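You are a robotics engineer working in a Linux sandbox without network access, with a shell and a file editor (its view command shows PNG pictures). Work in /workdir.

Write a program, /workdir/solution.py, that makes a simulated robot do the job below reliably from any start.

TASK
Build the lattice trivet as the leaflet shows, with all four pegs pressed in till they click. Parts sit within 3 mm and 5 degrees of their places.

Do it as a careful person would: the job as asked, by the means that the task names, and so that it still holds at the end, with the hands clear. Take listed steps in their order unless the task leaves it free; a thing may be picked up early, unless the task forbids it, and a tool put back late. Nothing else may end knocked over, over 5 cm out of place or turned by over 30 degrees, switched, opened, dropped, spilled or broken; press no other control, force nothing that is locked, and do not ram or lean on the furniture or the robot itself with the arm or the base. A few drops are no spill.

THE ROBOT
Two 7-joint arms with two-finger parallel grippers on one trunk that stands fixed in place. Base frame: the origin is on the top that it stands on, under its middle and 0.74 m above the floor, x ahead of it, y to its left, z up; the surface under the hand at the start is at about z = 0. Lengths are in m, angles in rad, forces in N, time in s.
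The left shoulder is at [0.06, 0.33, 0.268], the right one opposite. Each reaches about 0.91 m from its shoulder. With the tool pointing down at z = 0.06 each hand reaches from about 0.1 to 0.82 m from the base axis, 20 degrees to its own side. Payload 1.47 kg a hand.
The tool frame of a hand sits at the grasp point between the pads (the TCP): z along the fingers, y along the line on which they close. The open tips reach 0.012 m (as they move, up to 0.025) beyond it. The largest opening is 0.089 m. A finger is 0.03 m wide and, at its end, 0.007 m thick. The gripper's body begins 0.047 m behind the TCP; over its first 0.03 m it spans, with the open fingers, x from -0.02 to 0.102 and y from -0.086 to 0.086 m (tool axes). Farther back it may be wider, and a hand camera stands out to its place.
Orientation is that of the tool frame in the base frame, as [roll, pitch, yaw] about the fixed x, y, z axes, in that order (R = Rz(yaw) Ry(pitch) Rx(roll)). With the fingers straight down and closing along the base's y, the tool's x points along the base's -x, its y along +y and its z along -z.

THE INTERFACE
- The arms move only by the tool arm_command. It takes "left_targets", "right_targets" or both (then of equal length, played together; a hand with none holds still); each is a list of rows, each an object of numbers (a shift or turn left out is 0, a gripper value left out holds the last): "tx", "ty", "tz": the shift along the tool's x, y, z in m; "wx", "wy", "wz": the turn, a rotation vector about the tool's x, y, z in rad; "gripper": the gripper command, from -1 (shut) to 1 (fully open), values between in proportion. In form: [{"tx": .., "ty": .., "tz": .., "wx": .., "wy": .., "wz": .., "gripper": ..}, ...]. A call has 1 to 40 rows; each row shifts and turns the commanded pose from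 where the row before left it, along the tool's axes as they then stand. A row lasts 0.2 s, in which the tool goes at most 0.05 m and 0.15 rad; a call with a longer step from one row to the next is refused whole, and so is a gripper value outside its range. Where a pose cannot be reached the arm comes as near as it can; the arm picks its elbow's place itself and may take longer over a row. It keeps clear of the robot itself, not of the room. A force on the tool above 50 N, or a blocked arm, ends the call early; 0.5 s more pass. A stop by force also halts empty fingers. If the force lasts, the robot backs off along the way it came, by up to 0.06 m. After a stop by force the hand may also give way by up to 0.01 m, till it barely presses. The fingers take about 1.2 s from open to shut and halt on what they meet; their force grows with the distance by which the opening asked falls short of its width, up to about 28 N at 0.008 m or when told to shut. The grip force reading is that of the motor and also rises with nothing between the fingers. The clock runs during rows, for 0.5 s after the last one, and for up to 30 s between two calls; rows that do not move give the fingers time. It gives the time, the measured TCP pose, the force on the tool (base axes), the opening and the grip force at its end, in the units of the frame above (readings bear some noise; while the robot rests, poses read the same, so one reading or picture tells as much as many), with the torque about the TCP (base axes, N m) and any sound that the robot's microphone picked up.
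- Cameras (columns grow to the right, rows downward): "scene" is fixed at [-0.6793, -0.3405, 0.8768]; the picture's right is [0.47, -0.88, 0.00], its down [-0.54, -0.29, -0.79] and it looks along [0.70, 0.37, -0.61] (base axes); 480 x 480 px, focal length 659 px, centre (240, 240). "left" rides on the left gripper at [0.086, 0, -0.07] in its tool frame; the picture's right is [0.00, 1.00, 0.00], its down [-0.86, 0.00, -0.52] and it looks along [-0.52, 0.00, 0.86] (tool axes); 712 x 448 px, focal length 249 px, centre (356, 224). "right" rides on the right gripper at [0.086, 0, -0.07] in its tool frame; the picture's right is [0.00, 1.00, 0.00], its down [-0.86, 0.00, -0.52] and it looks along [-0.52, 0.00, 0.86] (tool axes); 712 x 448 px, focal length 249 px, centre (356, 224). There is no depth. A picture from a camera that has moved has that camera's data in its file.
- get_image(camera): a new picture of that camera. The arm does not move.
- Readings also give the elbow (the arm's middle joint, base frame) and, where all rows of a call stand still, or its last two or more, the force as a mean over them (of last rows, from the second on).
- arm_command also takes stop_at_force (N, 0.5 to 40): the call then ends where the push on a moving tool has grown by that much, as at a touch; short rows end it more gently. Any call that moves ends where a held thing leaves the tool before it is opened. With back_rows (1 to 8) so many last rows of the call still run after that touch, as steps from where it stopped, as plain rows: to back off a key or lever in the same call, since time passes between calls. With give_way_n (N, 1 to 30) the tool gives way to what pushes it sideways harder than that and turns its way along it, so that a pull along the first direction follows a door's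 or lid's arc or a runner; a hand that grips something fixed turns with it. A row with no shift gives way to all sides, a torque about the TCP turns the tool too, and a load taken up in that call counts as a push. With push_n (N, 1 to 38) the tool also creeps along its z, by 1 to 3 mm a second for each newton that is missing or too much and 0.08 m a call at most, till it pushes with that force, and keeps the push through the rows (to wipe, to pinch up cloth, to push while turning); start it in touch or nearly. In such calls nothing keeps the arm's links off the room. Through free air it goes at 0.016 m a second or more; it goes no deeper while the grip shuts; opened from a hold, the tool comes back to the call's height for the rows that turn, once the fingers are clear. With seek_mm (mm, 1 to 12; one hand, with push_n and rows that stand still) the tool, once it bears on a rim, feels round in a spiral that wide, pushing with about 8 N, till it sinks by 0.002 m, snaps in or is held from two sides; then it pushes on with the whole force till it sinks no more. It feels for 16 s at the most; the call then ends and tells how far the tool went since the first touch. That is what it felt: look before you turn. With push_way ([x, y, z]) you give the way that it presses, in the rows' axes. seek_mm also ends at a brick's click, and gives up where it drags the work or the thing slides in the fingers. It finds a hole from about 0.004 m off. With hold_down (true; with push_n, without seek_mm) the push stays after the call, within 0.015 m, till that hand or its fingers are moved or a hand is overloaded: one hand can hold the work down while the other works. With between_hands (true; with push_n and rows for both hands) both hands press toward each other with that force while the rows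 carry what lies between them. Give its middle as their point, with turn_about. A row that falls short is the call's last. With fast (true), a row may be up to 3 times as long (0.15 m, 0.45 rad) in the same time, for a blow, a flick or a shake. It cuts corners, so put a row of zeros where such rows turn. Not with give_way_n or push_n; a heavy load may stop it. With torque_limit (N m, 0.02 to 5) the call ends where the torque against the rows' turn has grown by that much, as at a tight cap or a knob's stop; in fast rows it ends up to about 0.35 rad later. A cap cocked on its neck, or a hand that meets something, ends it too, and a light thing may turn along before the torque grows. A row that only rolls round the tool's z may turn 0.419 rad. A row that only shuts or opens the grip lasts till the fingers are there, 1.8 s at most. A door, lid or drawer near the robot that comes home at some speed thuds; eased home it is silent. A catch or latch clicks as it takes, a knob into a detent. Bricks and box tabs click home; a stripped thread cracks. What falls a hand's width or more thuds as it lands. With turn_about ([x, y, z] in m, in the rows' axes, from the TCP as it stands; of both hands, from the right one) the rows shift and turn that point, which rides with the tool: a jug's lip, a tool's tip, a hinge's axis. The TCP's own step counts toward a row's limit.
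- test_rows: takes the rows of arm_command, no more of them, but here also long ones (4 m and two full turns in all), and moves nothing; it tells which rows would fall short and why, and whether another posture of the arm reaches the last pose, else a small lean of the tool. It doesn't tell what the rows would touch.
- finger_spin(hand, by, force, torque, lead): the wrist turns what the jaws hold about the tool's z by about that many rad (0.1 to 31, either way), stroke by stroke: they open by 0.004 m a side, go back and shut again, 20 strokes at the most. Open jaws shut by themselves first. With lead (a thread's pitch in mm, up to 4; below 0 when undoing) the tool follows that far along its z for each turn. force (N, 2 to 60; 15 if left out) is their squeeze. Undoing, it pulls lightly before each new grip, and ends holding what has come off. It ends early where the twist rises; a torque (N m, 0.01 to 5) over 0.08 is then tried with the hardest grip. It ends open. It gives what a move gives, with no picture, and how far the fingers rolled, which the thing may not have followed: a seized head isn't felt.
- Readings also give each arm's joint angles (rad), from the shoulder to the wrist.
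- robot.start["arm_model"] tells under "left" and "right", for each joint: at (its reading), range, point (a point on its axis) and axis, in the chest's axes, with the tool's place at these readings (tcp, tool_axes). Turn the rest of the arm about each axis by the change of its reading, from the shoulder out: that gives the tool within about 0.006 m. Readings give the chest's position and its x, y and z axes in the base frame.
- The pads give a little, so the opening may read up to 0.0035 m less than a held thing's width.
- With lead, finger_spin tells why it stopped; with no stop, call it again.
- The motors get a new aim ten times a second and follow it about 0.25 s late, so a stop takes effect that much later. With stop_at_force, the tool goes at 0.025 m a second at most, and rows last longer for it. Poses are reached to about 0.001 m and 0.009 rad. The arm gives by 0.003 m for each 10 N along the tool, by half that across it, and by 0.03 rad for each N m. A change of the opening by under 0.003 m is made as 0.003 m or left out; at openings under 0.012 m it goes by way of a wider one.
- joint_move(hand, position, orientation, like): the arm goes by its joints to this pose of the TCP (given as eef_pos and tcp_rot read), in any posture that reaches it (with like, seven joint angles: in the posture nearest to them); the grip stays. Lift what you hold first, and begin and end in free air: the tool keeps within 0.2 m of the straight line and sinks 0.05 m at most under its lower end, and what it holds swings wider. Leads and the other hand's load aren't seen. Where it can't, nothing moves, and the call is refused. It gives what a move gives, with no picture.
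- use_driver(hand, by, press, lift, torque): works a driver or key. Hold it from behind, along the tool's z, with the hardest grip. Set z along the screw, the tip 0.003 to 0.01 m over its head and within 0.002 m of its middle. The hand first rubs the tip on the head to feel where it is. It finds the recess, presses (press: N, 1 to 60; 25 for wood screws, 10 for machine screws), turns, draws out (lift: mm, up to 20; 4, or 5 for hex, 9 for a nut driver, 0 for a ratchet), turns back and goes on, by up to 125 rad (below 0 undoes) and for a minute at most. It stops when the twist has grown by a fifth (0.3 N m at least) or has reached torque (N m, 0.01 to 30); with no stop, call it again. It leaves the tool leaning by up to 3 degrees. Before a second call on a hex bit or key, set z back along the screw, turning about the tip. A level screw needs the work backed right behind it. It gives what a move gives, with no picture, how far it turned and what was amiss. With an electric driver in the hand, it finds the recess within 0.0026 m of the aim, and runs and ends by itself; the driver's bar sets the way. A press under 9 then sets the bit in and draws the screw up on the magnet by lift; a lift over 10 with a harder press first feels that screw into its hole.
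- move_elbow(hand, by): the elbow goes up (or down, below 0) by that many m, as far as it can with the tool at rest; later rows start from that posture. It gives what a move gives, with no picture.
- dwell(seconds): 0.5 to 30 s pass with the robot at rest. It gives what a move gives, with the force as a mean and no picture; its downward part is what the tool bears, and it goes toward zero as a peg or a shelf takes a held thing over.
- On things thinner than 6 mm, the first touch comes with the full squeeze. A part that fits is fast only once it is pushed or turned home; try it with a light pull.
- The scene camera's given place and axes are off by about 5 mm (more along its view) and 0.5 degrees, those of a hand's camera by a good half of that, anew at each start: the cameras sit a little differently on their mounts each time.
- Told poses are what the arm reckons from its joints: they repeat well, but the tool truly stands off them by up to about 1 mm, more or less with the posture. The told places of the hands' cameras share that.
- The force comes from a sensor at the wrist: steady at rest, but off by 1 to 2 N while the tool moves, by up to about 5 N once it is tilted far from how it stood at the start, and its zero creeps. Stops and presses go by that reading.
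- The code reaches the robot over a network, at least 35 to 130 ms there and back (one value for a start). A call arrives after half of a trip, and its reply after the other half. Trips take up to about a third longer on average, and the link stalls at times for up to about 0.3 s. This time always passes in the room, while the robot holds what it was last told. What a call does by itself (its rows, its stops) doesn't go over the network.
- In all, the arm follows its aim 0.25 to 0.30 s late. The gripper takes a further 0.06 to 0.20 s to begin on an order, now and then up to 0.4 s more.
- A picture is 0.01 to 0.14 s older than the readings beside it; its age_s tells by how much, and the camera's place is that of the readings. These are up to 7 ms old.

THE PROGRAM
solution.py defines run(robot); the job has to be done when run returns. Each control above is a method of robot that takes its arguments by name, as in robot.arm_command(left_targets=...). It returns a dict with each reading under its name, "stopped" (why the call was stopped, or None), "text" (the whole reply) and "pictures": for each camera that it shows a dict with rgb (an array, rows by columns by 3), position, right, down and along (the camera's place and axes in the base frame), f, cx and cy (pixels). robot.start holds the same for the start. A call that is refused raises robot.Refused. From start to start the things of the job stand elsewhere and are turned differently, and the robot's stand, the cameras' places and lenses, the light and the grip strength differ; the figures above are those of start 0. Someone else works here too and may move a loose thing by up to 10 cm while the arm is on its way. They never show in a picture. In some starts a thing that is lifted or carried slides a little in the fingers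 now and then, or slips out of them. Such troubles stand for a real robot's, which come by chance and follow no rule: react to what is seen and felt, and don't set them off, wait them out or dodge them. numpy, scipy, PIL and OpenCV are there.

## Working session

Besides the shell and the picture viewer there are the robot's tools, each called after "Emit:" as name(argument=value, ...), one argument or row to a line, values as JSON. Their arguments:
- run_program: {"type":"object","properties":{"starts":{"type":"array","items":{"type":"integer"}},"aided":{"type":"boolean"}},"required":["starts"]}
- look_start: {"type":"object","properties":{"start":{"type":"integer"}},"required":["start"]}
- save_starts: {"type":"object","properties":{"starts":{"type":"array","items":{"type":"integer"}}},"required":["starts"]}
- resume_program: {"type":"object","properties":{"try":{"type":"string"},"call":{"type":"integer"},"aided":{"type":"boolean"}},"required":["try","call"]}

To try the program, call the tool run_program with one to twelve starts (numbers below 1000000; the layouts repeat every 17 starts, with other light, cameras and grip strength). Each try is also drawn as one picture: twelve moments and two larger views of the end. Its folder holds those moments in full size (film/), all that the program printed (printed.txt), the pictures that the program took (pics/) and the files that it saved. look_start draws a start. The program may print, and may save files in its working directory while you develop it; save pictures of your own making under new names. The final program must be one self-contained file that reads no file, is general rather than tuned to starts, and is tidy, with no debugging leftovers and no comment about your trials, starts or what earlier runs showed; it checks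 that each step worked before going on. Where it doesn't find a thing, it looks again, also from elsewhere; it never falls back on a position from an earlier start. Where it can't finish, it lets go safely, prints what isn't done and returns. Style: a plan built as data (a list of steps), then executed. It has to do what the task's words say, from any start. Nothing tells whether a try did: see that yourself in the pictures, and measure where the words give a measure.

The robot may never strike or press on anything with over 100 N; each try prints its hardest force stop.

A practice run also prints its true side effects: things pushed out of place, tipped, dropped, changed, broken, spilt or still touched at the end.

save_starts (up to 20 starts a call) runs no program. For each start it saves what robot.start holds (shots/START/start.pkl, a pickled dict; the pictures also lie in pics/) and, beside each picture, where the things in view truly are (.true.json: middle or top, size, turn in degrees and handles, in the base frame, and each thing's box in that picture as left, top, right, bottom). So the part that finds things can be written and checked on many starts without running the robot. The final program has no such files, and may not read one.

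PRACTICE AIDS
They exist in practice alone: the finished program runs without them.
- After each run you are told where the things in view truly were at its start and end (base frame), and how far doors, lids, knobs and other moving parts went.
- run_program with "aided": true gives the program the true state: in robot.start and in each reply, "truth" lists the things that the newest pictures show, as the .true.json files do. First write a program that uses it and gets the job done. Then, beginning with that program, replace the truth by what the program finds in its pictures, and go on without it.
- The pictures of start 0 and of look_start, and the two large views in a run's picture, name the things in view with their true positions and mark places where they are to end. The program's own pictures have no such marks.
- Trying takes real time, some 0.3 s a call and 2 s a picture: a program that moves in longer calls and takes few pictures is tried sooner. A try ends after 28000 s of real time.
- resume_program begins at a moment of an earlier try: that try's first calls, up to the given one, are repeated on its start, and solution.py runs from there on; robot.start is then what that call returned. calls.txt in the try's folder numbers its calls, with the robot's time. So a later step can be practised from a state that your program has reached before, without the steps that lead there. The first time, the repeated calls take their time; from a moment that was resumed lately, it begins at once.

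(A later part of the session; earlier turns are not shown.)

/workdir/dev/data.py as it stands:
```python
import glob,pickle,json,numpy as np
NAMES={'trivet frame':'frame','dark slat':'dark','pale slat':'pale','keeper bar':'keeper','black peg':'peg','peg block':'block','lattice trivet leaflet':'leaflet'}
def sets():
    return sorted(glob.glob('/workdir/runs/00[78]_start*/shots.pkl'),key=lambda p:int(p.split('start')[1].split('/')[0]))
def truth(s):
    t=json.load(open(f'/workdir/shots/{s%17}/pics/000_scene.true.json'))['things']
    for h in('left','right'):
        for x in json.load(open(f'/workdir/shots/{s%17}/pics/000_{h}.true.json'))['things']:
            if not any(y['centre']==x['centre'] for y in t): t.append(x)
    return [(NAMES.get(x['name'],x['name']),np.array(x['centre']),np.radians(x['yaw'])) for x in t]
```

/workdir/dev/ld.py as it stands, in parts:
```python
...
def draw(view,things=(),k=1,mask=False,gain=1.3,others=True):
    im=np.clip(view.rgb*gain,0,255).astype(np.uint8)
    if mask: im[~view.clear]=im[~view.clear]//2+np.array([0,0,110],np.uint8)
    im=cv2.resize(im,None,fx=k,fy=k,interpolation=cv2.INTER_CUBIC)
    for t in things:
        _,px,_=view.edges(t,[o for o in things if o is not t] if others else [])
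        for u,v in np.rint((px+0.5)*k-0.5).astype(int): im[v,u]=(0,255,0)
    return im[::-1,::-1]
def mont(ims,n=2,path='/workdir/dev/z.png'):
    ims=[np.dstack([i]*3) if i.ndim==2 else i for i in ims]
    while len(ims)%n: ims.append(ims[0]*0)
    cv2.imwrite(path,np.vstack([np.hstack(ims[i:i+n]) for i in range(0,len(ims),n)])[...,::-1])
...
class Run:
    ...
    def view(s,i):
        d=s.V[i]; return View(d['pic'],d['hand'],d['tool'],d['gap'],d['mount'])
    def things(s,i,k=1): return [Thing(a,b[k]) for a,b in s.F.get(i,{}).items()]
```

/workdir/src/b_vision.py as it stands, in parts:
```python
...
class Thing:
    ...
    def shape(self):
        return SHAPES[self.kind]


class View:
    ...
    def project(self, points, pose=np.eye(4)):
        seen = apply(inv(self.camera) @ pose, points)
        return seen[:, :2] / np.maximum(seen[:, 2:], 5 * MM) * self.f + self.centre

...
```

```bash
cd /workdir; sed -n 1,370p src/f_job.py
```

```text
# ---------------------------------------------------------------- the job

VIEWPOINTS = {"left": [(0.40, 0.42, 180, 18), (0.40, 0.31, 180, 18), (0.32, 0.12, 150, 18)],
              "right": [(0.33, -0.13, 180, 15), (0.33, -0.02, 180, 15), (0.21, -0.04, 240, 0)]}
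KIT = {"dark": 4, "pale": 4, "keeper": 2, "block": 1, "peg": 4}
# How far the fingertips reach down a part's sides. They must stay above the lattice, whose cells are too small.
GRIP_DEPTH = {"dark": 13 * MM, "pale": 6 * MM, "keeper": 5.5 * MM, "peg": 9 * MM}
# Grips as (mm along the part, degrees of lean, how much worse than the best).
BAR_GRIPS = [(0, 0, 0.0), (-32, 0, 1.0), (32, 0, 1.5), (-62, 0, 1.2), (62, 0, 1.6)]
PEG_GRIPS = [(0, 0, 0.0), (0, 20, 1.5), (0, -20, 1.5)]
JAW_ROOM = 11 * MM
RELAY = 2.0
ROOMY = 0.225
IN_HAND = np.array([1 * MM, 2 * MM, 0.5 * MM, 0.3 * DEG, 0.4 * DEG, 1.5 * DEG])
LEVEL = np.array([3 * MM, 3 * MM, 0.5 * MM, 0.2 * DEG, 0.2 * DEG, 3 * DEG])


def grips(kind):
    """The tool's poses in a part's frame at which it can be held, each with its drawback."""
    size = SHAPES[kind].size
    return [(shift(along * MM, 0, size[2] - GRIP_DEPTH[kind]) @ spin(1, lean * DEG) @ shift(z=tip_reach(size[1])) @ DOWN,
             drawback) for along, lean, drawback in (PEG_GRIPS if kind == "peg" else BAR_GRIPS)]


def is_true_grip(grip):
    """Whether a part is held near its middle and level, so that it can be measured well enough to be put in."""
    return abs(grip[0, 3]) < 40 * MM and abs(grip[0, 2]) < 2.5 * DEG


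def same_poses(kind, pose):
    """The poses that a part's symmetry makes alike."""
    return [pose @ spin(2, angle * DEG) for angle in range(0, 360, 45 if kind == "peg" else 180)]


def first(option):
    return option[0]


@dataclass(eq=False)
class Place:
    """Where a part belongs, in the frame's axes."""
    name: str
    kind: str
    pose: np.ndarray


@dataclass
class Carry:
    """A way to move a loose part: by which arm and grip, from which of its poses, to which goals (none: a free spot)."""
    effort: float
    arm: Arm
    grip: np.ndarray
    source: Thing
    start: np.ndarray
    goals: list


class Job:
    def __init__(self, robot):
        self.arms = {hand: Arm(robot, hand) for hand in HANDS}
        self.room = Room()
        self.frame = self.working = None
        self.views, self.loose, self.tried, self.filled, self.clicked, self.done = [], [], [], {}, set(), set()
        for arm in self.arms.values():
            self.room.open_up(arm.pose)

    # ------------------------------------------------------------ getting about

    def other(self, arm):
        return self.arms[HANDS[arm.hand == "left"]]

    @property
    def headway(self):
        """The height at which a part is carried clear of everything on the table."""
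        return max([34 * MM] + [pose[2, 3] + SHAPES[place.kind].size[2] for place, pose in self.filled.items()]) + 11 * MM

    def travel(self, arm, pose, hover=0.0):
        """Takes the hand to that height above a pose, in a posture fit to work there; False where there is no way."""
        other = self.other(arm).balls()
        cost, posture = self.room.stance(arm.hand, pose, hover, other)
        track = None if cost > UNSAFE else self.room.route(
            arm.hand, arm.joints, posture, arm.riding, other, self.headway - 11 * MM)
        if track is None:
            note("no way", arm.hand, cost, pose[:3, 3])
            return False
        stops = [*chain(arm.hand, np.array(track))[0][:-1], shift(z=hover) @ pose]
        return all(arm.jump(stop, joints) for stop, joints in zip(stops, track))

    def park(self, arm):
        """Takes the hand up and as far to its own side as the room is known to allow."""
        side, spots = np.sign(BASES[arm.hand][1]), []
        for bearing, yaw in itertools.product(np.arange(-15, 91, 15) * DEG * side, (110 * DEG, -110 * DEG)):
            spot = tool_pose(*BASES[arm.hand] + 0.27 * turn(2, bearing)[:2, 0], HIGH, bearing + yaw)
            spots.append((self.room.stance(arm.hand, spot)[0] - bearing * side, spot))
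        if not any(self.travel(arm, spot) for _, spot in sorted(spots, key=first)[:4]):
            raise Trouble(f"the {arm.hand} arm cannot make room")

    def take_turn(self, arm):
        if arm is not self.working:
            self.park(self.other(arm))
            self.working = arm

    def ways_round(self, arm, kind, pose, grip):
        """The alike poses at which the arm can hold a part by this grip, each with its cost; the easiest first."""
        options = []
        for alike in same_poses(kind, pose):
            cost, posture = self.room.stance(arm.hand, alike @ grip, self.headway)
            if cost < UNSAFE:
                options.append((cost + 0.05 * abs(posture[6]), alike))
        return sorted(options, key=first)[:3]

    def approach(self, arm, tool, hover):
        return arm.reaches(tool) and self.travel(arm, tool, hover) and arm.can(tool)

    def visit(self, arm, kind, pose, grip, extra=0.0):
        """Takes the hand over a part's pose; gives the alike pose that it came to, or None."""
        self.take_turn(arm)
        for _, alike in self.ways_round(arm, kind, pose, grip):
            if self.approach(arm, alike @ grip, self.headway + extra - pose[2, 3]):
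                return alike
        return None

    # ------------------------------------------------------------ looking

    def built(self, frame=None, but=None):
        """The frame and what sits in it, in the base frame."""
        frame = frame or self.frame
        return [frame] + [Thing(place.kind, frame.pose @ pose) for place, pose in self.filled.items() if place is not but]

    def overview(self, arm, swing=0.0):
        self.take_turn(arm)
        return [arm.look() for x, y, yaw, tilt in VIEWPOINTS[arm.hand]
                if self.travel(arm, tool_pose(x, y, HIGH, yaw * DEG + swing, tilt * DEG))]

    def close_looks(self, arm, height):
        """Pictures of the frame from three sides."""
        self.take_turn(arm)
        spot = self.frame.pose[:2, 3]
        for base in BASES.values():
            spot = base + (spot - base) * max(1, 0.26 / np.linalg.norm(spot - base))
        home = np.arctan2(*(BASES[arm.hand] - spot)[::-1])
        return [arm.look() for swing in (-80, 0, 80) if self.travel(arm, tool_pose(*spot, height, home + swing * DEG))]

    def see_frame(self, view, in_hand=()):
        before, others = self.frame.pose, [*self.built()[1:], *in_hand]
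        share, frame = locate(self.frame, view, others)
        if share < 0.55:
            raise Trouble("the frame is not where it was")
        self.frame = fit(frame, [view], FINE[1:], AFLOAT * (1, 1, 1, 0.3, 0.3, 1), others)
        note("frame", support(self.frame, view, others), step_of(inv(before) @ self.frame.pose) * 1e3)

    def refind_frame(self, views, in_hand=()):
        """Searches the pictures for the frame and what sits in it; False where they do not show it."""
        evidence = table_map(views, TABLE_AREA, 9 * MM, lambda view: view.wood)
        peaks = footprint_peaks(evidence, TABLE_AREA, SHAPES["frame"].boxes, 0.3)[:3]
        checks = []
        for pose in [self.frame.pose] + [pose @ spin(2, yaw) for _, pose in peaks for yaw in (0, np.pi / 2)]:
            guess = Thing("frame", min(same_poses("frame", pose), key=lambda alike: -alike[:3, 0] @ self.frame.pose[:3, 0]))
            others = [*self.built(guess)[1:], *in_hand]
            checks += [locate(guess, view, others) for view in best_views(guess, views)[:2]]
        share, frame = max(checks, key=first)
        note("refind", share, step_of(inv(self.frame.pose) @ frame.pose) * 1e3)
        if share > 0.6:
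            self.frame = frame
            self.room.open_up(frame.pose, 0.2)
        return share > 0.6

    def ready_hands(self):
        for arm in self.arms.values():
            arm.grip(22 * MM)

    def find_frame(self):
        for swing, arm in itertools.product((0, 0.7, -0.7), self.arms.values()):
            self.views += self.overview(arm, swing)
            self.room.leaflet = self.room.leaflet or find_leaflet(self.views)
            for self.frame in find_wood(self.views, {"frame": 1}):
                return self.room.open_up(self.frame.pose, 0.2)
        raise Trouble("the frame is not to be seen")

    def calibrate(self, hand):
        """Measures the camera's mounting on the frame, and its height by touching one of the frame's walls."""
        arm = self.arms[hand]
        views = self.close_looks(arm, 0.14)
        if len(views) < 2:
            raise Trouble(f"the {hand} hand cannot look at the frame")
        for view in views:
            self.see_frame(view)
        arm.mount = true_mount(arm.mount, self.frame, views)
        views[-1].remount(arm.mount)
        seen = self.frame = fit(self.frame, views[-1:], COARSE[2:] + FINE, AFLOAT)
        walls = [spin(2, angle * DEG) @ shift(0, HOLE * MM, (LOW_WALL, TOP)[angle % 180 > 0]) for angle in (0, 90, 180, 270)]
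        grip = self.reach_wall([(arm, wall @ shift(z=tip_reach(0))) for wall in walls])[1]
        self.see_frame(arm.look())
        arm.grip(0)
        wall = upright(seen.pose @ grip)
        arm.move(shift(z=10 * MM) @ wall)
        for _ in range(3):
            arm.settle()
            arm.feel(shift(z=-8 * MM) @ wall)
            arm.settle()
            error = arm.pose[2, 3] - wall[2, 3]
            note("touch", hand, error, arm.force, step_of(arm.mount) * 1e3)
            if abs(error) < 4 * MM:
                break
        arm.move(at_height(arm.aim, 0.12))
        arm.grip(22 * MM)
        if abs(error) > 4 * MM:
            raise Trouble("the frame is not felt where it is seen")
        arm.mount = inv(views[-1].tool) @ shift(z=error) @ views[-1].camera
        self.views += views
        for view in self.views:
            view.remount(self.arms[view.hand].mount)

    def missing(self):
        counts = {kind: count - sum(part.kind == kind for part in [*self.loose, *self.filled]) for kind, count in KIT.items()}
        return {kind: count for kind, count in counts.items() if count > 0}

    def block_holes(self):
        """The poses of pegs that stand in their block."""
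        return [block.pose @ shift(x * MM, 0, 4 * MM)
                for block in self.loose if block.kind == "block" for x in (-75, -25, 25, 75)]

    def take_stock(self):
        """Lists the loose parts that the pictures show."""
        self.loose = []
        wanted = {kind: count for kind, count in self.missing().items() if kind != "peg"}
        self.loose = find_wood(self.views, wanted, self.built())
        for pose in self.block_holes():
            share, peg = locate_peg(pose, best_views(Thing("peg", pose), self.views)[0], 8 * MM)
            self.loose += [peg] * int(share > 0.6)
        for thing in self.loose:
            self.room.open_up(thing.pose)
        note("found", self.room.leaflet is not None, self.missing())

    def find_parts(self):
        self.views += self.overview(self.arms["right"])
        self.room.leaflet = find_leaflet(self.views) or self.room.leaflet
        self.take_stock()
        self.look_further()

    def look_further(self):
        """Looks from other sides for as long as parts are missing."""
        for swing, arm in itertools.product((-0.8, 0.8), (self.working, self.other(self.working))):
            if self.missing():
                self.views += self.overview(arm, swing)
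                self.take_stock()

    def see_in_place(self, place, views):
        """The pose (frame's axes) at which the pictures show a part in or close to its place, or None."""
        part, others = Thing(place.kind, self.frame.pose @ place.pose), self.built(but=place)
        views = best_views(part, views)[:2]
        if place.kind == "peg":
            starts = [part.pose @ shift(z=z * MM) for z in range(18)]
        elif place.kind == "keeper":
            starts = [pose @ spin(2, yaw * DEG) for yaw in np.arange(-5, 5.1, 0.5) for pose in nearby(part.pose, 9 * MM)]
        else:
            starts = [part.pose]
        fits = [fit(scan(part, view, np.array(starts), others), views, FINE, LEVEL / 3, others) for view in views]
        share, seen = max([(np.mean([support(one, view, others)[0] for view in views]), one) for one in fits], key=first)
        note("in place", place.name, share, step_of(inv(part.pose) @ seen.pose) * 1e3)
        return inv(self.frame.pose) @ seen.pose if share > (0.6 if place.kind == "keeper" else 0.48) else None

    def check_places(self):
        """Looks closely at every place. One that does not look as it should is to be gone over again."""
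        views = self.close_looks(self.working, 0.18)
        self.views += views
        self.refind_frame(views or self.views)
        for place in PLACES:
            pose = self.see_in_place(place, views or self.views)
            if pose is not None:
                self.filled[place] = pose
            if pose is None or pose[2, 3] > place.pose[2, 3] + 3 * MM:
                self.done.discard(place.name)

    def survey(self):
        """Takes in the whole table anew."""
        arm = self.working
        self.views = self.overview(arm) + self.overview(self.other(arm))
        if not self.refind_frame(self.views):
            raise Trouble("the frame is not to be seen")
        self.check_places()
        self.take_stock()
        self.look_further()

    # ------------------------------------------------------------ shifting the frame

    def reach_wall(self, spots):
        """Brings a hand over the easiest of some spots (arm, pose in the frame's axes); gives the arm and its grip."""
        options = []
        for (arm, spot), angle in itertools.product(spots, (0, np.pi)):
            grip = spot @ spin(2, angle) @ DOWN
            cost = self.room.stance(arm.hand, upright(self.frame.pose @ grip), self.headway)[0]
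            options += [(cost + 0.3 * (arm is not self.working), arm, grip)] * int(cost < UNSAFE)
        for _, arm, grip in sorted(options, key=first)[:8]:
            self.take_turn(arm)
            if self.approach(arm, upright(self.frame.pose @ grip), self.headway):
                return arm, grip
        raise Trouble("no hand can reach the frame")

    def cramp(self, poses):
        """For poses of the frame: by how much its open places lie too near the robot or the leaflet for a hand."""
        spots = np.array([place.pose[:, 3] for place in PLACES if place.kind == "peg" or place not in self.filled])
        points = (spots @ poses.transpose(0, 2, 1))[..., :3].reshape(-1, 3)
        short = [ROOMY - np.linalg.norm(points[:, :2] - base, axis=1) for base in BASES.values()]
        short += [0.16 - np.linalg.norm(points[:, :2], axis=1), 0.08 - self.room.from_leaflet(points + (0, 0, 0.08))]
        return np.linalg.norm(np.max(short, axis=0).clip(min=0).reshape(len(poses), -1), axis=1)

    def roomy_way(self):
        """The poses along which the frame can slide to where the hands have more room; none where it has enough."""
        ticks = np.arange(-14, 15) * 0.01
        moves = np.array(list(itertools.product(ticks, ticks, np.arange(-3, 4) * 8 * DEG)))
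        ways = np.tile(self.frame.pose, (len(moves), 9, 1, 1))
        ways[..., :2, 3] += moves[:, None, :2] * np.linspace(0, 1, 9)[:, None]
        ways[..., :3, :3] = turn(2, moves[:, 2:] * np.linspace(0, 1, 9)) @ self.frame.pose[:3, :3]
        costs = self.cramp(ways[:, -1]) + 0.1 * np.linalg.norm(moves * (1, 1, 0.1), axis=1)
        outlines = [apply(thing.pose, grid_in(thing.shape.bounds * (1, 1, 0), 10 * MM)) for thing in self.loose]
        for index in costs.argsort():
            if costs[index] > self.cramp(self.frame.pose[None])[0] - 20 * MM:
                return []
            gaps = [[np.abs(apply(inv(pose), points)[:, :2]).max(1).min() - 95 * MM for pose in ways[index]] for points in outlines]
            if all(min(gap) > min(15 * MM, gap[0] - MM) for gap in gaps):
                return list(ways[index])

    def make_room(self):
        """Takes the frame by a wall and slides it to where the hands can work on all of it."""
        way = self.roomy_way()
        note("room", self.cramp(self.frame.pose[None]), way and step_of(inv(way[0]) @ way[-1]) * 1e3)
        if not way:
            return
        wall, spots = 18 * MM, []
        for angle, along in itertools.product((0, 90, 180, 270), range(-48, 49, 16)):
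            spot = spin(2, angle * DEG) @ shift(along * MM, HOLE * MM, 7 * MM + tip_reach(wall))
            if self.finger_room(self.frame, way[0] @ spot @ DOWN, wall) > MM and (angle % 180 == 0 or not self.filled):
                spots += [(arm, spot) for arm in self.arms.values()
                          if all(self.room.stance(arm.hand, way[-1] @ spot @ spin(2, a) @ DOWN)[0] < UNSAFE for a in (0, np.pi))]
        arm, grip = self.reach_wall(spots)
        arm.grip(wall + JAW_ROOM)
        self.see_frame(arm.look())
        path = [upright(pose @ inv(way[0]) @ self.frame.pose @ grip) for pose in way]
        self.close_on(arm, path[0], TOP - 7 * MM, wall)
        blocked = not arm.can(*path) or arm.feel(*path, force=10, step=5 * MM, swing=DEG)
        self.frame = Thing("frame", arm.pose @ inv(path[0]) @ self.frame.pose)
        self.room.open_up(self.frame.pose, 0.2)
        self.let_go(arm)
        arm.move(at_height(arm.aim, 0.12))
        self.see_frame(arm.look())
        if blocked:
            raise Trouble("the frame does not slide")

    # ------------------------------------------------------------ fetching

    def finger_room(self, part, tool, width):
        """The least room between the fingertips, opened for a part of that width, and the things round it."""
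        tips = finger_boxes(width + JAW_ROOM)[[0, 3]]
        points = apply(tool, np.vstack([grid_in(tip.clip((-1, -1, 0), 1), 5 * MM) for tip in tips]))
        return min([box_distance(thing.shape.boxes, apply(inv(thing.pose), points)).min()
                    for thing in self.built() + self.loose if thing is not part], default=1)

    def carries(self, kind, seat):
        """Ways to bring a loose part of this kind to its seat, or to where it can be taken better; the easiest first."""
        ways = [(arm, grip, drawback, self.ways_round(arm, kind, seat, grip) if kind == "peg" or is_true_grip(grip) else [])
                for arm in self.arms.values() for grip, drawback in grips(kind)]
        relays = [RELAY + drawback + puts[0][0] for _, _, drawback, puts in ways if puts and kind != "peg"]
        found = []
        for source, (arm, grip, drawback, puts) in itertools.product([t for t in self.loose if t.kind == kind], ways):
            for take, start in self.ways_round(arm, kind, source.pose, grip):
                room = self.finger_room(source, start @ grip, source.shape.size[1])
                if room < -2 * MM:
```

```bash
cd /workdir; sed -n 371,730p src/f_job.py
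```

```text
                    continue
                effort = take + drawback + 0.5 * (arm is not self.working) + apart(start, seat) + 200 * max(0, 3 * MM - room)
                effort += sum(1.5 for hand, tool in self.tried if hand == arm.hand and apart(tool, start @ grip) < 10 * MM)
                if puts:
                    found.append(Carry(effort + puts[0][0], arm, grip, source, start, [goal for _, goal in puts]))
                if relays:
                    found.append(Carry(effort + min(relays), arm, grip, source, start, []))
        found.sort(key=lambda carry: carry.effort)
        note("plan", kind, [(round(c.effort, 1), c.arm.hand[0], round(c.grip[0, 3] * 1e3), not c.goals) for c in found[:4]])
        return found[:24]

    def reach_part(self, kind, seat):
        """Brings a hand over a part that it can carry."""
        for carry in self.carries(kind, seat):
            arm, tool = carry.arm, carry.start @ carry.grip
            self.take_turn(arm)
            if ((not carry.goals or any(arm.reaches(goal @ carry.grip) for goal in carry.goals))
                    and self.approach(arm, tool, self.headway)):
                self.tried.append((arm.hand, tool))
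                return carry
            note("cannot", carry.arm.hand)
        raise Trouble("no hand can carry the part")

    def close_on(self, arm, tool, depth, width):
        """Lowers the open fingers by that depth along a part's sides, and shuts them on it."""
        arm.move(at_height(tool, arm.aim[2, 3]), shift(z=depth + 5 * MM) @ tool)
        arm.settle()
        if arm.feel(tool, force=4.0, step=4 * MM):
            raise Trouble("the fingers met something beside the part")
        arm.grip(0)
        note("grip", arm.gap * 1e3, step_of(inv(tool) @ arm.pose) * 1e3)
        if abs(arm.gap - width) > 3 * MM:
            raise Trouble("the fingers did not close on the part")

    def pick(self, carry):
        """Takes the part and lifts it."""
        arm, kind = carry.arm, carry.source.kind
        width = SHAPES[kind].size[1]
        arm.grip(width + JAW_ROOM)
        view = arm.look()
        if kind == "peg":
            share, part = locate_peg(carry.start, view, 12 * MM)
        else:
            share, part = locate(Thing(kind, carry.start), view, self.built())
            part = fit(Thing(kind, at_height(part.pose, 0)), [view], FINE, LEVEL, self.built())
        note("see", kind, share, step_of(inv(carry.start) @ part.pose) * 1e3, part.pose[2, 3] * 1e3)
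        if share < 0.6:
            raise Trouble("the part is not where it was")
        self.close_on(arm, upright(part.pose) @ carry.grip, GRIP_DEPTH[kind], width)
        self.loose = [thing for thing in self.loose if thing is not carry.source]
        held = inv(arm.pose) @ part.pose
        arm.held = Thing(kind, shift(y=-held[1, 3]) @ held)
        arm.move(shift(z=self.headway) @ arm.aim, step=0.015)
        self.see_held(arm, arm.look())

    def see_held(self, arm, view):
        """Measures how the part lies in the fingers, in which it may have slid."""
        if not arm.holding:
            raise Trouble("the part has slipped out")
        before, others = arm.load(), self.built()
        part = fit(before, [view], FINE, IN_HAND, others)
        slides = [shift(x * MM, 0, z * MM) @ shift(z=0.02) @ spin(1, pitch * DEG) @ shift(z=-0.02)
                  for x in range(-14, 15) for z in range(-8, 7, 2) for pitch in range(-14, 15)]
        slid = scan(before, view, arm.pose @ np.array(slides) @ arm.held.pose, others)
        slid = fit(slid, [view], FINE, IN_HAND * (2, 1, 3, 1, 3, 1), others)
        if support(slid, view, others)[0] > max(support(part, view, others)[0] + 0.2, 0.88 if part.shape.black else 0.72):
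            note("SLID", support(part, view, others))
            part = slid
        note("held", support(part, view, others), step_of(inv(before.pose) @ part.pose) * 1e3, arm.gap * 1e3, spy(part, view))
        arm.held = Thing(part.kind, inv(arm.pose) @ part.pose)

    def let_go(self, arm):
        arm.grip(arm.gap + 8 * MM)
        arm.held = None

    def free_spots(self, arm):
        """Poses on the table for the held bar, the best for both hands first."""
        kind, outline = arm.held.kind, grid_in(arm.held.shape.bounds * (1, 1, 0), 20 * MM)
        spots = []
        for x, y, yaw in itertools.product(np.arange(0.14, 0.6, 0.03), np.arange(-0.2, 0.5, 0.03), range(0, 180, 30)):
            spot = flat(x, y, 0, yaw * DEG)
            room = min(box_distance(thing.shape.bounds[None], apply(inv(thing.pose) @ spot, outline)).min()
                       for thing in [self.frame, *self.loose])
            if room > 25 * MM and self.room.on_table(apply(spot, outline)):
                spots.append((max(abs(apart(spot, shift(*base)) - 0.42) for base in BASES.values()) - min(room, 0.05), spot))
        options = []
        for drawback, spot in sorted(spots, key=first)[:20]:
            for hand, grip in ((arm, inv(arm.held.pose)), (self.other(arm), grips(kind)[0][0])):
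                drawback += min([cost for cost, _ in self.ways_round(hand, kind, spot, grip)], default=UNSAFE)
            options.append((drawback, spot))
        return [spot for _, spot in sorted(options, key=first)]

    def put_away(self, arm):
        """Puts the held bar on a free spot of the table, or the held peg back into its block."""
        kind = arm.held.kind
        spots = self.free_spots(arm) if kind != "peg" else [
            pose for pose in self.block_holes() if all(apart(pose, t.pose) > 10 * MM for t in self.loose if t.kind == "peg")]
        for spot in spots[:8]:
            spot = self.visit(arm, kind, spot, inv(arm.held.pose))
            if spot is not None:
                view = arm.look()
                self.see_held(arm, view)
                if kind == "peg":
                    spot = locate_hole(spot @ shift(z=14 * MM), view, [arm.load()])[1].pose @ shift(z=-14 * MM)
                tool = spot @ inv(arm.held.pose)
                arm.move(shift(z=20 * MM) @ tool, step=0.015)
                arm.settle()
                arm.feel(shift(z=-2 * MM) @ tool, force=2.0)
                self.loose.append(Thing(kind, spot))
                self.let_go(arm)
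                return arm.rise(self.headway)
        raise Trouble("there is no free spot for the part")

    # ------------------------------------------------------------ placing

    def line_up(self, arm, slot, offset):
        """Brings the held part to an offset from its slot by sight; gives the last picture."""
        for again in (False, True):
            view = arm.look()
            self.see_held(arm, view)
            self.see_frame(view, [arm.load()])
            if arm.held.kind != "peg" and not is_true_grip(inv(arm.held.pose)):
                raise Trouble("the part has turned in the fingers")
            tool = self.frame.pose @ slot @ offset @ inv(arm.held.pose)
            arm.move(*[at_height(tool, max(arm.aim[2, 3], tool[2, 3]))] * (not again), tool, step=0.015)
        return view

    def lower_slat(self, arm, slot):
        """Dips the near end into its pocket and slides it to the pocket's back, so that the far end clears."""
        dark = arm.held.kind == "dark"
        rim, back = (TOP - FLOOR, -1) if dark else (LOW_WALL - FLOOR, -0.5)
        self.line_up(arm, slot, shift(z=TOP - FLOOR + 5 * MM))
        seat, end = self.frame.pose @ slot, shift(arm.held.shape.bounds[0, 0])

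        def tool(along, depth, tilt=0, swing=0):
            dipped = shift(along * MM, 0, rim - depth * MM) @ spin(2, swing * DEG) @ spin(1, -tilt * DEG)
            return seat @ end @ dipped @ inv(arm.held.pose @ end)

        def borne():
            arm.settle()
            note("borne", arm.force - free, step_of(inv(seat) @ arm.load().pose) * 1e3)
            return arm.force[2] - free[2] > 1.1

        arm.move(tool(1, -2.5, 4), step=0.015)
        arm.settle()
        free = arm.force
        touched = any(arm.feel(goal, force=8) for goal in (tool(1, 2.5, 4), tool(back, 2.5, 4), tool(back, 3)))
        if dark:
            for swing in (0.5, -0.5, 0.9, -0.9):
                if touched or not borne():
                    break
                touched = arm.feel(tool(-1.5, 3, 0, swing), force=8)
            if touched or borne():
                return False
        arm.feel(tool(-0.3, 18.5 if dark else 4), force=8)
        height = (inv(seat) @ arm.load().pose)[2, 3]
        note("entered", touched, height * 1e3, arm.force)
        return height < (4 * MM if dark else rim)

    def lower_keeper(self, arm, slot):
        """Comes down just outside the high walls' ends, then moves in against them."""
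        outward = np.sign(slot[1, 3] * slot[1, 1])
        self.line_up(arm, slot, shift(0, outward * 1.5 * MM, 15 * MM))
        seat = self.frame.pose @ slot
        arm.settle()
        low = shift(z=seat[2, 3] + 11 * MM - arm.tips) @ at_height(arm.aim, arm.pose[2, 3])
        arm.feel(low, shift(*-outward * 1.7 * MM * seat[:3, 1]) @ low, force=4)
        note("entered", arm.force, step_of(inv(seat) @ arm.load().pose) * 1e3)
        return (inv(seat) @ arm.load().pose)[2, 3] < 9 * MM

    def lower_peg(self, arm, slot):
        """Goes into the keeper's hole, draws that over the frame's, and pushes on till the peg is stuck."""
        view = self.line_up(arm, slot, shift(z=TOP - FLOOR + 15 * MM))
        seat = self.frame.pose @ slot
        share, hole = locate_hole(seat @ shift(z=TOP - FLOOR), view, [arm.load()])
        note("hole", share, step_of(inv(seat) @ hole.pose) * 1e3)
        if share < 0.6:
            raise Trouble("the keeper's hole is not to be seen")
        grip = inv(arm.held.pose)
        arm.move(hole.pose @ shift(z=3 * MM) @ grip, step=0.015)
        arm.settle()
        arm.feel(hole.pose @ shift(z=-6 * MM) @ grip, force=4)
        note("entered", arm.force, step_of(inv(seat) @ arm.load().pose) * 1e3)
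        if arm.load().pose[2, 3] > hole.pose[2, 3] - 2.5 * MM:
            return False
        if apart(arm.load().pose, seat) > 0.8 * MM:
            arm.feel(at_height(seat @ grip, arm.aim[2, 3]), force=5)
        arm.push(8)
        note("pushed", arm.force, step_of(inv(seat) @ arm.load().pose) * 1e3)
        return self.peg_is_in(arm)

    def peg_is_in(self, arm):
        """Whether the held peg is so deep in a hole that it would lift the frame."""
        offs = [(inv(self.frame.pose @ place.pose) @ arm.load().pose)[:3, 3] for place in PLACES if place.kind == "peg"]
        return arm.held.kind == "peg" and any(np.hypot(x, y) < 5 * MM and z < 17.5 * MM for x, y, z in offs)

    def put_in(self, place):
        """Fetches a part, by way of a free spot where need be, and leaves it in its place."""
        lower = {"keeper": self.lower_keeper, "peg": self.lower_peg}.get(place.kind, self.lower_slat)
        for _ in range(5):
            wanted = bool(self.working.held) and self.working.held.kind == place.kind
            if not self.working.held:
                carry = self.reach_part(place.kind, self.frame.pose @ place.pose)
                self.pick(carry)
                wanted = bool(carry.goals)
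            arm = self.working
            for _ in range(2 * wanted):
                goal = self.visit(arm, place.kind, self.frame.pose @ place.pose, inv(arm.held.pose))
                if goal is None:
                    break
                if lower(arm, inv(self.frame.pose) @ goal):
                    self.filled[place] = place.pose @ shift(z=15 * MM * (place.kind == "peg"))
                    self.let_go(arm)
                    return arm.rise(self.headway + 5 * MM - arm.tips)
                arm.move(shift(z=self.headway - arm.load().pose[2, 3]) @ arm.aim, step=0.015)
            self.put_away(arm)
        raise Trouble("the part does not go in")

    def hover_over(self, place):
        """Brings an empty hand over a place; gives the arm."""
        pose, arm = self.frame.pose @ place.pose, self.working
        if apart(pose, arm.pose) > 40 * MM or arm.pose[2, 2] > -0.99:
            grip = shift(z=tip_reach(0) + 5 * MM) @ DOWN
            ways = [(self.ways_round(hand, place.kind, pose, grip), hand) for hand in (arm, self.other(arm))]
            ways = sorted([(way[0][0] + (hand is not arm), hand) for way, hand in ways if way], key=first)
            if all(self.visit(hand, place.kind, pose @ shift(z=20 * MM), grip, 20 * MM) is None for _, hand in ways):
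                raise Trouble("no hand can reach the part")
        return self.working

    def confirm(self, arm, place):
        """Looks at a part in its place from close by."""
        arm.move(at_height(arm.aim, self.headway + 35 * MM))
        arm.grip(22 * MM)
        view = arm.look()
        self.see_frame(view)
        pose = self.see_in_place(place, [view])
        if pose is None:
            self.filled.pop(place, None)
            raise Trouble("the part is not to be seen in its place")
        self.filled[place] = pose

    def lay(self, place):
        """Puts a bar in and presses its middle down with the shut fingertips, whose height then tells how it sits."""
        if place not in self.filled:
            self.put_in(place)
        arm = self.hover_over(place)
        x, y, top = apply(self.frame.pose @ place.pose, SHAPES[place.kind].size * (0, 0, 1))
        arm.grip(0)
        arm.move(tool_pose(x, y, top + 20 * MM + tip_reach(0), yaw_of(arm.aim @ DOWN)))
        arm.settle()
        for force in (6, 14):
            arm.feel(shift(z=top - 10 * MM - arm.tips) @ arm.aim, force=force)
            note("press", force, (arm.tips - top) * 1e3, arm.force)
            if arm.tips - top < 1.2 * MM:
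                break
        if abs(arm.tips - top) > 2 * MM:
            del self.filled[place]
            raise Trouble("the part does not sit in its place")
        self.confirm(arm, place)

    def start_peg(self, place):
        if place not in self.filled:
            self.put_in(place)
            self.confirm(self.working, place)

    def press_peg(self, place):
        """Pushes the peg with the shut fingertips, harder and harder, till it clicks."""
        self.start_peg(place)
        arm = self.hover_over(place)
        self.confirm(arm, place)
        x, y, top = apply(self.frame.pose @ place.pose, SHAPES["peg"].size * (0, 0, 1))
        arm.grip(0)
        arm.move(tool_pose(x, y, top + 18 * MM + tip_reach(0), yaw_of(arm.aim @ DOWN)))
        for force in (8, 13, 17, 21, 25, 29, 33, 38, 38):
            arm.push(force)
            note("press", force, (arm.tips - top) * 1e3, arm.force)
            self.clicked |= {place} if "snap" in arm.text else set()
            if arm.tips - top < (1.5 * MM if place in self.clicked else -4 * MM):
                break
        high = arm.tips - top
        self.confirm(arm, place)
        if abs(high) > 2 * MM:
            raise Trouble("the peg does not go home")

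    def stand_back(self):
        self.park(self.working)

    # ------------------------------------------------------------ after trouble

    def back_off(self):
        """Lifts the working hand clear of the table."""
        arm = self.working
        if arm.held and arm.holding and self.peg_is_in(arm) or not arm.held and arm.gap > 3 * MM and arm.tips < TOP:
            self.let_go(arm)
        arm.held = arm.held if arm.holding else None
        arm.play([at_height(arm.aim, max(arm.aim[2, 3], 0.12))], 0.015, 0.14)
        arm.settle()
        arm.aim = arm.pose

    def recover(self):
        """Puts down what is held, and looks anew at whatever may have changed."""
        arm = self.working
        arm.look()
        self.back_off()
        self.done -= {name for name, action, _ in PLAN if action is Job.make_room and any(p not in self.filled for p in SLATS)}
        if arm.held:
            self.refind_frame([arm.look()], [arm.load()])
            self.put_away(arm)
        arm.grip(22 * MM)
        if "find the parts" in self.done:
            self.survey()
        else:
            self.views = []
            self.find_frame()


SLATS = [*[Place(f"lay dark slat {i + 1}", "dark", flat(0, y * MM, FLOOR, 0)) for i, y in enumerate(LANES)],
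         *[Place(f"lay pale slat {i + 1}", "pale", flat(x * MM, 0, FLOOR, np.pi / 2)) for i, x in enumerate(LANES)]]
KEEPERS = [Place(f"lay keeper {i + 1}", "keeper", flat(0, y * MM, LOW_WALL, 0)) for i, y in enumerate((-HOLE, HOLE))]
PEGS = [Place(f"press in peg {i + 1}", "peg", flat(x * MM, y * MM, FLOOR, 0))
        for i, (x, y) in enumerate(itertools.product((-HOLE, HOLE), repeat=2))]
PLACES = SLATS + KEEPERS + PEGS
# All pegs are started before one is pressed, since its click jolts a loose keeper out of line.
PLAN = [
    ("ready the hands", Job.ready_hands, ()),
    ("find the frame", Job.find_frame, ()),
    *[(f"calibrate the {hand} hand", Job.calibrate, (hand,)) for hand in HANDS],
    ("find the parts", Job.find_parts, ()),
    ("make room for the slats", Job.make_room, ()),
    *[(place.name, Job.lay, (place,)) for place in SLATS[:-1]],
    ("make room for the pegs", Job.make_room, ()),
    *[(place.name, Job.lay, (place,)) for place in SLATS[-1:] + KEEPERS],
    *[(f"start peg {i + 1}", Job.start_peg, (place,)) for i, place in enumerate(PEGS)],
    *[(place.name, Job.press_peg, (place,)) for place in PEGS],
    ("check the trivet", Job.check_places, ()),
    ("stand back", Job.stand_back, ()),
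]
MOST_TRIES = 3


def run(robot):
    job, troubles, lost = Job(robot), [], False
    dev_start(job)
    while steps := [step for step in PLAN if step[0] not in job.done]:
        name, action, arguments = steps[0]
        try:
            if lost:
                job.recover()
                lost = False
                continue
            dev_step(job, name)
            action(job, *arguments)
            job.done.add(name)
            job.tried = []
        except Trouble as trouble:
            note("TROUBLE", trouble)
            print(f"{name}: {trouble}")
            troubles, lost = troubles + [name], True
            if troubles.count(name) >= MOST_TRIES:
                return
```

```bash
cd /workdir; cat dev/ld.py dev/v.py dev/ed.py dev/lg.sh dev/res.sh; ls; ls dev | tr '\n' ' '; ls -d runs/* tries/* 2>/dev/null | tail -12
```

```text
import sys,glob; sys.path.insert(0,'/workdir/dev')
for _f in sorted(glob.glob('/workdir/src/[a-y]_*.py')): exec(compile(open(_f).read(),_f,'exec'))
from data import *
import time
np.set_printoptions(precision=2,suppress=True,linewidth=170)
def mkview(d):
    h=d['hand']; r=d['read']
    return View(d['pic'],pose_of(r[h+'_eef_pos'],Rotation.from_euler('xyz',r[h+'_tcp_rot']).as_matrix()),r[h+'_finger_gap'])
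def draw(view,things=(),k=1,mask=False,gain=1.3,others=True):
    im=np.clip(view.rgb*gain,0,255).astype(np.uint8)
    if mask: im[~view.clear]=im[~view.clear]//2+np.array([0,0,110],np.uint8)
    im=cv2.resize(im,None,fx=k,fy=k,interpolation=cv2.INTER_CUBIC)
    for t in things:
        _,px,_=view.edges(t,[o for o in things if o is not t] if others else [])
        for u,v in np.rint((px+0.5)*k-0.5).astype(int): im[v,u]=(0,255,0)
    return im[::-1,::-1]
def mont(ims,n=2,path='/workdir/dev/z.png'):
    ims=[np.dstack([i]*3) if i.ndim==2 else i for i in ims]
    while len(ims)%n: ims.append(ims[0]*0)
    cv2.imwrite(path,np.vstack([np.hstack(ims[i:i+n]) for i in range(0,len(ims),n)])[...,::-1])
VERB=[True]
def note(*a):
    if VERB[0]: print(*a)
spy=lambda *a:""
class Run:
    def __init__(s,d):
        d=sorted(glob.glob(f'/workdir/runs/{d}*'))[0]; s.V,s.F=pickle.load(open(d+'/views.pkl','rb'))
    def view(s,i):
        d=s.V[i]; return View(d['pic'],d['hand'],d['tool'],d['gap'],d['mount'])
    def things(s,i,k=1): return [Thing(a,b[k]) for a,b in s.F.get(i,{}).items()]
from ld import *
R=Run(sys.argv[1]); ids=[int(a) for a in sys.argv[2].split(',')]
k=int(sys.argv[3]) if len(sys.argv)>3 else 1
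ims=[draw(R.view(i),R.things(i) if len(sys.argv)<6 else (),k=k,gain=1.4) for i in ids]
if len(sys.argv)>4:
    x0,y0,x1,y1=[int(a)*k for a in sys.argv[4].split(',')]; ims=[i[y0:y1,x0:x1] for i in ims]
mont(ims,n=min(len(ims),max(1,1500//ims[0].shape[1])))
def sub(path,*pairs):
    p='/workdir/src/'+path; s=open(p).read()
    for a,b in zip(pairs[::2],pairs[1::2]):
        assert s.count(a)==1,(path,a,s.count(a)); s=s.replace(a,b)
    open(p,'w').write(s)
def span(path,a,b,new):
    p='/workdir/src/'+path; s=open(p).read(); i=s.index(a); j=s.index(b,i+1) if b else len(s)
    open(p,'w').write(s[:i]+new+s[j:])
#!/bin/sh
# usage: lg.sh RUNGLOB [pattern]
d=$(ls -d /workdir/runs/$1 /workdir/runs/$1* 2>/dev/null | head -1)
grep -E "${2:-.}" $d/log.txt | grep -vE "${3:-jump|plan}" | cut -c1-${4:-170}
#!/bin/sh
# usage: res.sh RUN "step name"  -> builds solution.py resuming at that step, prints the call number
cd /workdir; d=$(ls -d /workdir/runs/$1 /workdir/runs/$1* 2>/dev/null | head -1); sh build.sh
python - "$d" "$2" <<'PY'
import sys,pickle
d,n=sys.argv[1:]; s=open('solution.py').read().replace("RESUME = None",f"RESUME = ({d+'/states.pkl'!r}, {n!r})"); open('solution.py','w').write(s)
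print(d.split('/')[-1], pickle.load(open(d+'/states.pkl','rb'))[n]['call'])
PY
build.sh
dev
old
pics
runs
shots
solution.py
src
start0
base.py col.py core.py data.py e1.py e2.py e3.py ed.py exp1.py exp2.py fit0.py g1.py g2.py g3.py g4.py g5.py g6.py ik.py kin0.py lay.py ld.py lefts.png lg.sh m1.pkl m1.py m2.py m3.py mont.py p1.py p2.py p3.py p4.py p5.py probe.py q.py q2.py res.sh rights.png scenes0.png scenes1.png show.py survey_old.py t1.py t2.py t3.py t4.py t5.py t6.py t7.py tr.py up.py v.py v004.png v006.png v008.png v011.png v013.png v015.png v018.png v020.png v022.png v025.png v028.png v031.png z.png z1.png runs/025_start13
runs/025_start14
runs/025_start7
runs/026_start0
runs/027_start0
runs/027_start1
runs/027_start11
runs/027_start12
runs/027_start13
runs/027_start14
runs/027_start2
runs/027_start7
```

```bash
cd /workdir; sh dev/lg.sh 027_start11 'STEP start peg|STEP press|in place press|TROUBLE|pushed|hole' 'zzz' 130 | head -40; echo; sh dev/lg.sh 027_start13 'STEP start peg|STEP press|in place press|TROUBLE' 'zzz' 130 | head -30; cat dev/p3.py dev/tr.py
```

```text
[64|477] STEP start peg 1
[68|500] hole 1 [-0.33  0.61 19.99 -0.    0.02 -0.  ]
[68|504] pushed [-0.4  1.8  7. ] [-0.31  0.26 12.01  0.6   2.   -0.31]
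[69|514] in place press in peg 1 0.7959 [-0.03  0.4  11.01 -0.01  0.01 -0.  ]
[69|514] STEP start peg 2
[73|539] hole 1 [-0.34 -0.04 20.   -0.   -0.02  0.  ]
[73|543] pushed [-0.4 -0.2  4.5] [-0.8   0.28 11.1   0.17 -0.63  0.78]
[74|556] in place press in peg 2 0.9184 [-0.4   0.3  10.03 -0.02 -0.02 -0.  ]
[74|556] STEP start peg 3
[78|579] hole 1 [ 0.48  0.1  20.    0.   -0.02 -0.  ]
[78|583] pushed [-0.1 -0.1  5.9] [-0.27 -0.42 11.73 -1.57  5.87 -4.83]
[79|591] in place press in peg 3 0.7708 [-0.17 -0.17 11.02  0.01 -0.   -0.  ]
[79|591] STEP start peg 4
[83|614] hole 1 [ 0.22  0.36 20.   -0.   -0.02  0.  ]
[83|619] pushed [-0.4 -1.5  6.7] [ 0.73  0.48 13.84  5.01  3.29  2.97]
[84|627] in place press in peg 4 0.7 [-0.58 -0.55 13.03  0.01 -0.02 -0.  ]
[84|627] STEP press in peg 1
[85|634] in place press in peg 1 0.3404 [-0.44 -1.62  5.02  0.04 -0.01  0.  ]
[85|634] TROUBLE the part is not to be seen in its place
[95|666] in place press in peg 1 0.8942 [ 0.88  0.21 12.01 -0.01  0.1  -0.  ]
[95|666] in place press in peg 2 0.9127 [-0.84 -0.16 13.98  0.02 -0.03 -0.  ]
[95|666] in place press in peg 3 0.7789 [ 0.11  0.16 12.95  0.   -0.01  0.  ]
[95|666] in place press in peg 4 0.4748 [-0.93  2.14  6.02 -0.09 -0.03 -0.  ]
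[95|666] STEP press in peg 1
[96|673] in place press in peg 1 0.9153 [ 0.12  0.58 14.97 -0.02  0.   -0.  ]
[97|687] in place press in peg 1 0.96 [-0.42 -0.38  0.98  0.   -0.01  0.  ]
[97|687] STEP press in peg 2
[98|694] in place press in peg 2 0.9245 [-1.17 -0.35 12.    0.01 -0.07  0.  ]
[99|707] in place press in peg 2 0.84 [-0.22  0.49 -0.01 -0.02 -0.02 -0.  ]
[99|707] STEP press in peg 3
[100|716] in place press in peg 3 0.898 [ 0.5  -0.09 10.03  0.    0.02  0.  ]
[101|729] in place press in peg 3 1 [ 0.04 -0.12  0.01 -0.   -0.01  0.  ]
[101|729] STEP press in peg 4
[102|736] in place press in peg 4 0.2708 [-0.03 -0.63  4.    0.01 -0.   -0.  ]
[102|736] TROUBLE the part is not to be seen in its place
[112|768] in place press in peg 1 0.4684 [ 0.86 -2.02  7.    0.07  0.03 -0.  ]
[112|768] in place press in peg 2 0.92 [-0.37 -0.13  0.03  0.02 -0.01  0.  ]
[112|768] in place press in peg 3 0.7952 [-0.07 -0.41  0.98  0.   -0.02  0.  ]
[112|768] in place press in peg 4 0.8816 [ 0.03 -0.15 -0.01  0.   -0.01  0.  ]
[112|768] STEP press in peg 1

[72|526] STEP start peg 1
[79|579] in place press in peg 1 0.9216 [-0.05 -0.62  6.03  0.02 -0.    0.  ]
[79|579] STEP start peg 2
[84|615] in place press in peg 2 0.9796 [-0.26 -0.09  9.02  0.01  0.    0.  ]
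[84|615] STEP start peg 3
[89|653] in place press in peg 3 0.6667 [ 0.05 -0.22  9.02  0.02  0.   -0.  ]
[89|653] STEP start peg 4
[94|689] in place press in peg 4 0.4694 [-0.22  0.01  7.02  0.   -0.   -0.  ]
[94|689] TROUBLE the part is not to be seen in its place
[104|722] in place press in peg 1 0.8344 [0.66 0.01 7.04 0.01 0.04 0.  ]
[104|722] in place press in peg 2 0.9698 [-0.5  -0.41  8.02  0.02 -0.03 -0.  ]
[104|722] in place press in peg 3 0.6561 [ 0.76  0.29 10.95 -0.    0.04 -0.  ]
[104|722] in place press in peg 4 0.1471 [ 3.25  0.04  9.01  0.01  0.13 -0.  ]
[116|763] STEP start peg 4
[116|763] TROUBLE no hand can carry the part
[126|793] in place press in peg 1 0.5226 [ 0.33  0.13  6.08 -0.01  0.01  0.  ]
[126|793] in place press in peg 2 0.9515 [-0.52 -0.51  8.98  0.02 -0.03 -0.  ]
[126|793] in place press in peg 3 0.7003 [ 0.55  0.08 10.01  0.    0.03  0.  ]
[126|793] in place press in peg 4 0.3335 [ 3.63  1.27  1.   -0.04  0.13  0.  ]
[138|834] STEP start peg 4
[138|834] TROUBLE no hand can carry the part
from ld import *
from scipy.optimize import linear_sum_assignment
import pickle
def things(s):
    out=[]
    for n,c,y in truth(s):
        if n=='leaflet':
            R=turn(2,y)@turn(0,LEAN); out.append(Thing(n,pose_of(np.r_[c[:2],0]-np.r_[(R@[0,0.15,0])[:2],0],R)))
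        elif n in SHAPES: out.append(Thing(n,flat(c[0],c[1],0.004*(n=='peg'),y)))
    return out
def room_of(s):
    st=pickle.load(open(f'/workdir/shots/{s}/start.pkl','rb')); T=things(s); room=Room()
    for h in HANDS: room.open_up(pose_of(st[h+'_eef_pos']))
    for t in T:
        if t.kind=='leaflet': room.leaflet=t
        else: room.open_up(t.pose)
    return room,T
if __name__=='__main__':
  for s in range(17):
    room,T=room_of(s); fr=[t for t in T if t.kind=='frame'][0]; line=f'{s:2}'
    for kind in('dark','pale','keeper','peg'):
        slots=[a[2][1] for a in PLAN[5:] if a[2][0]==kind]; src=[t for t in T if t.kind==kind]
        if not src: continue
        sh=SHAPES[kind]; h=sh.size[2]-GRIP_DEPTH[kind]+tip_reach(sh.size[1])
        turns=np.arange(0,360,60 if kind=='peg' else 180)*DEG; offs={0:0.} if kind=='peg' else GRIP_OFFSETS
        keys=list(itertools.product(HANDS,offs))
        f=lambda P:np.array([[min(room.stance(hd,p@spin(2,a)@shift(o,0,h)@DOWN,CARRY)[0] for a in turns) for hd,o in keys] for p in P]).clip(max=99)
        A,B=f([t.pose for t in src]),f([fr.pose@p for p in slots])
        C=A[:,None]+B[None]+np.array([offs[o] for _,o in keys]); M=C.min(2); i,j=linear_sum_assignment(M**2); w=M[i,j].argmax(); k=C[i[w],j[w]].argmin()
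        line+=f' | {kind} {A[i[w],k]:.1f}+{B[j[w],k]:.1f} {keys[k][0][0]}{keys[k][1]*1e3:+.0f}'
    print(line)
from ld import *
R=Run(sys.argv[1]); a,b=int(sys.argv[2]),int(sys.argv[3]); name=sys.argv[4]
last=None
for i in range(a,min(b,len(R.V))):
    T=R.V[i]['truth'] or []
    f=[t for t in T if t['name']=='trivet frame']
    if not f: continue
    f=f[0]; F=flat(*f['centre'][:2],0,f['yaw']*DEG) if 'yaw' in f else None
    if F is None: print(f.keys()); break
    s=f"{i} frame {np.array(f['centre'])*1e3} {f['yaw']} t{f.get('tilt')} | "
    for t in T:
        if name in t['name']:
            p=apply(inv(F),np.array(t['centre']))*1e3
            if np.abs(p[:2]).max()<130: s+=f"{np.round(p,0)} {t['yaw']-f['yaw']} t{t.get('tilt')}; "
    print(s)
```

```bash
cd /workdir/dev; cat > w1.py <<'E'
from ld import *
ims=[]
for run,ids in (('027_start11',(83,84,101,95)),('027_start13',(93,88,102,103))):
    R=Run(run)
    for i in ids:
        v=R.view(i); th=[t for t in R.things(i) if t.kind=='peg']
        if not th: ims.append(np.zeros((300,360,3),np.uint8)); continue
        c=v.project(np.array([[0,0,0.02]]),th[0].pose)[0]
        im=draw(v,th,k=3,gain=1.6); H,W=im.shape[:2]; x,y=W-int(c[0]*3),H-int(c[1]*3)
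        im=np.pad(im,((200,200),(200,200),(0,0))); ims.append(im[y+50:y+350,x+20:x+380])
mont(ims,4)
E
python w1.py
```

```text
(no output)
```

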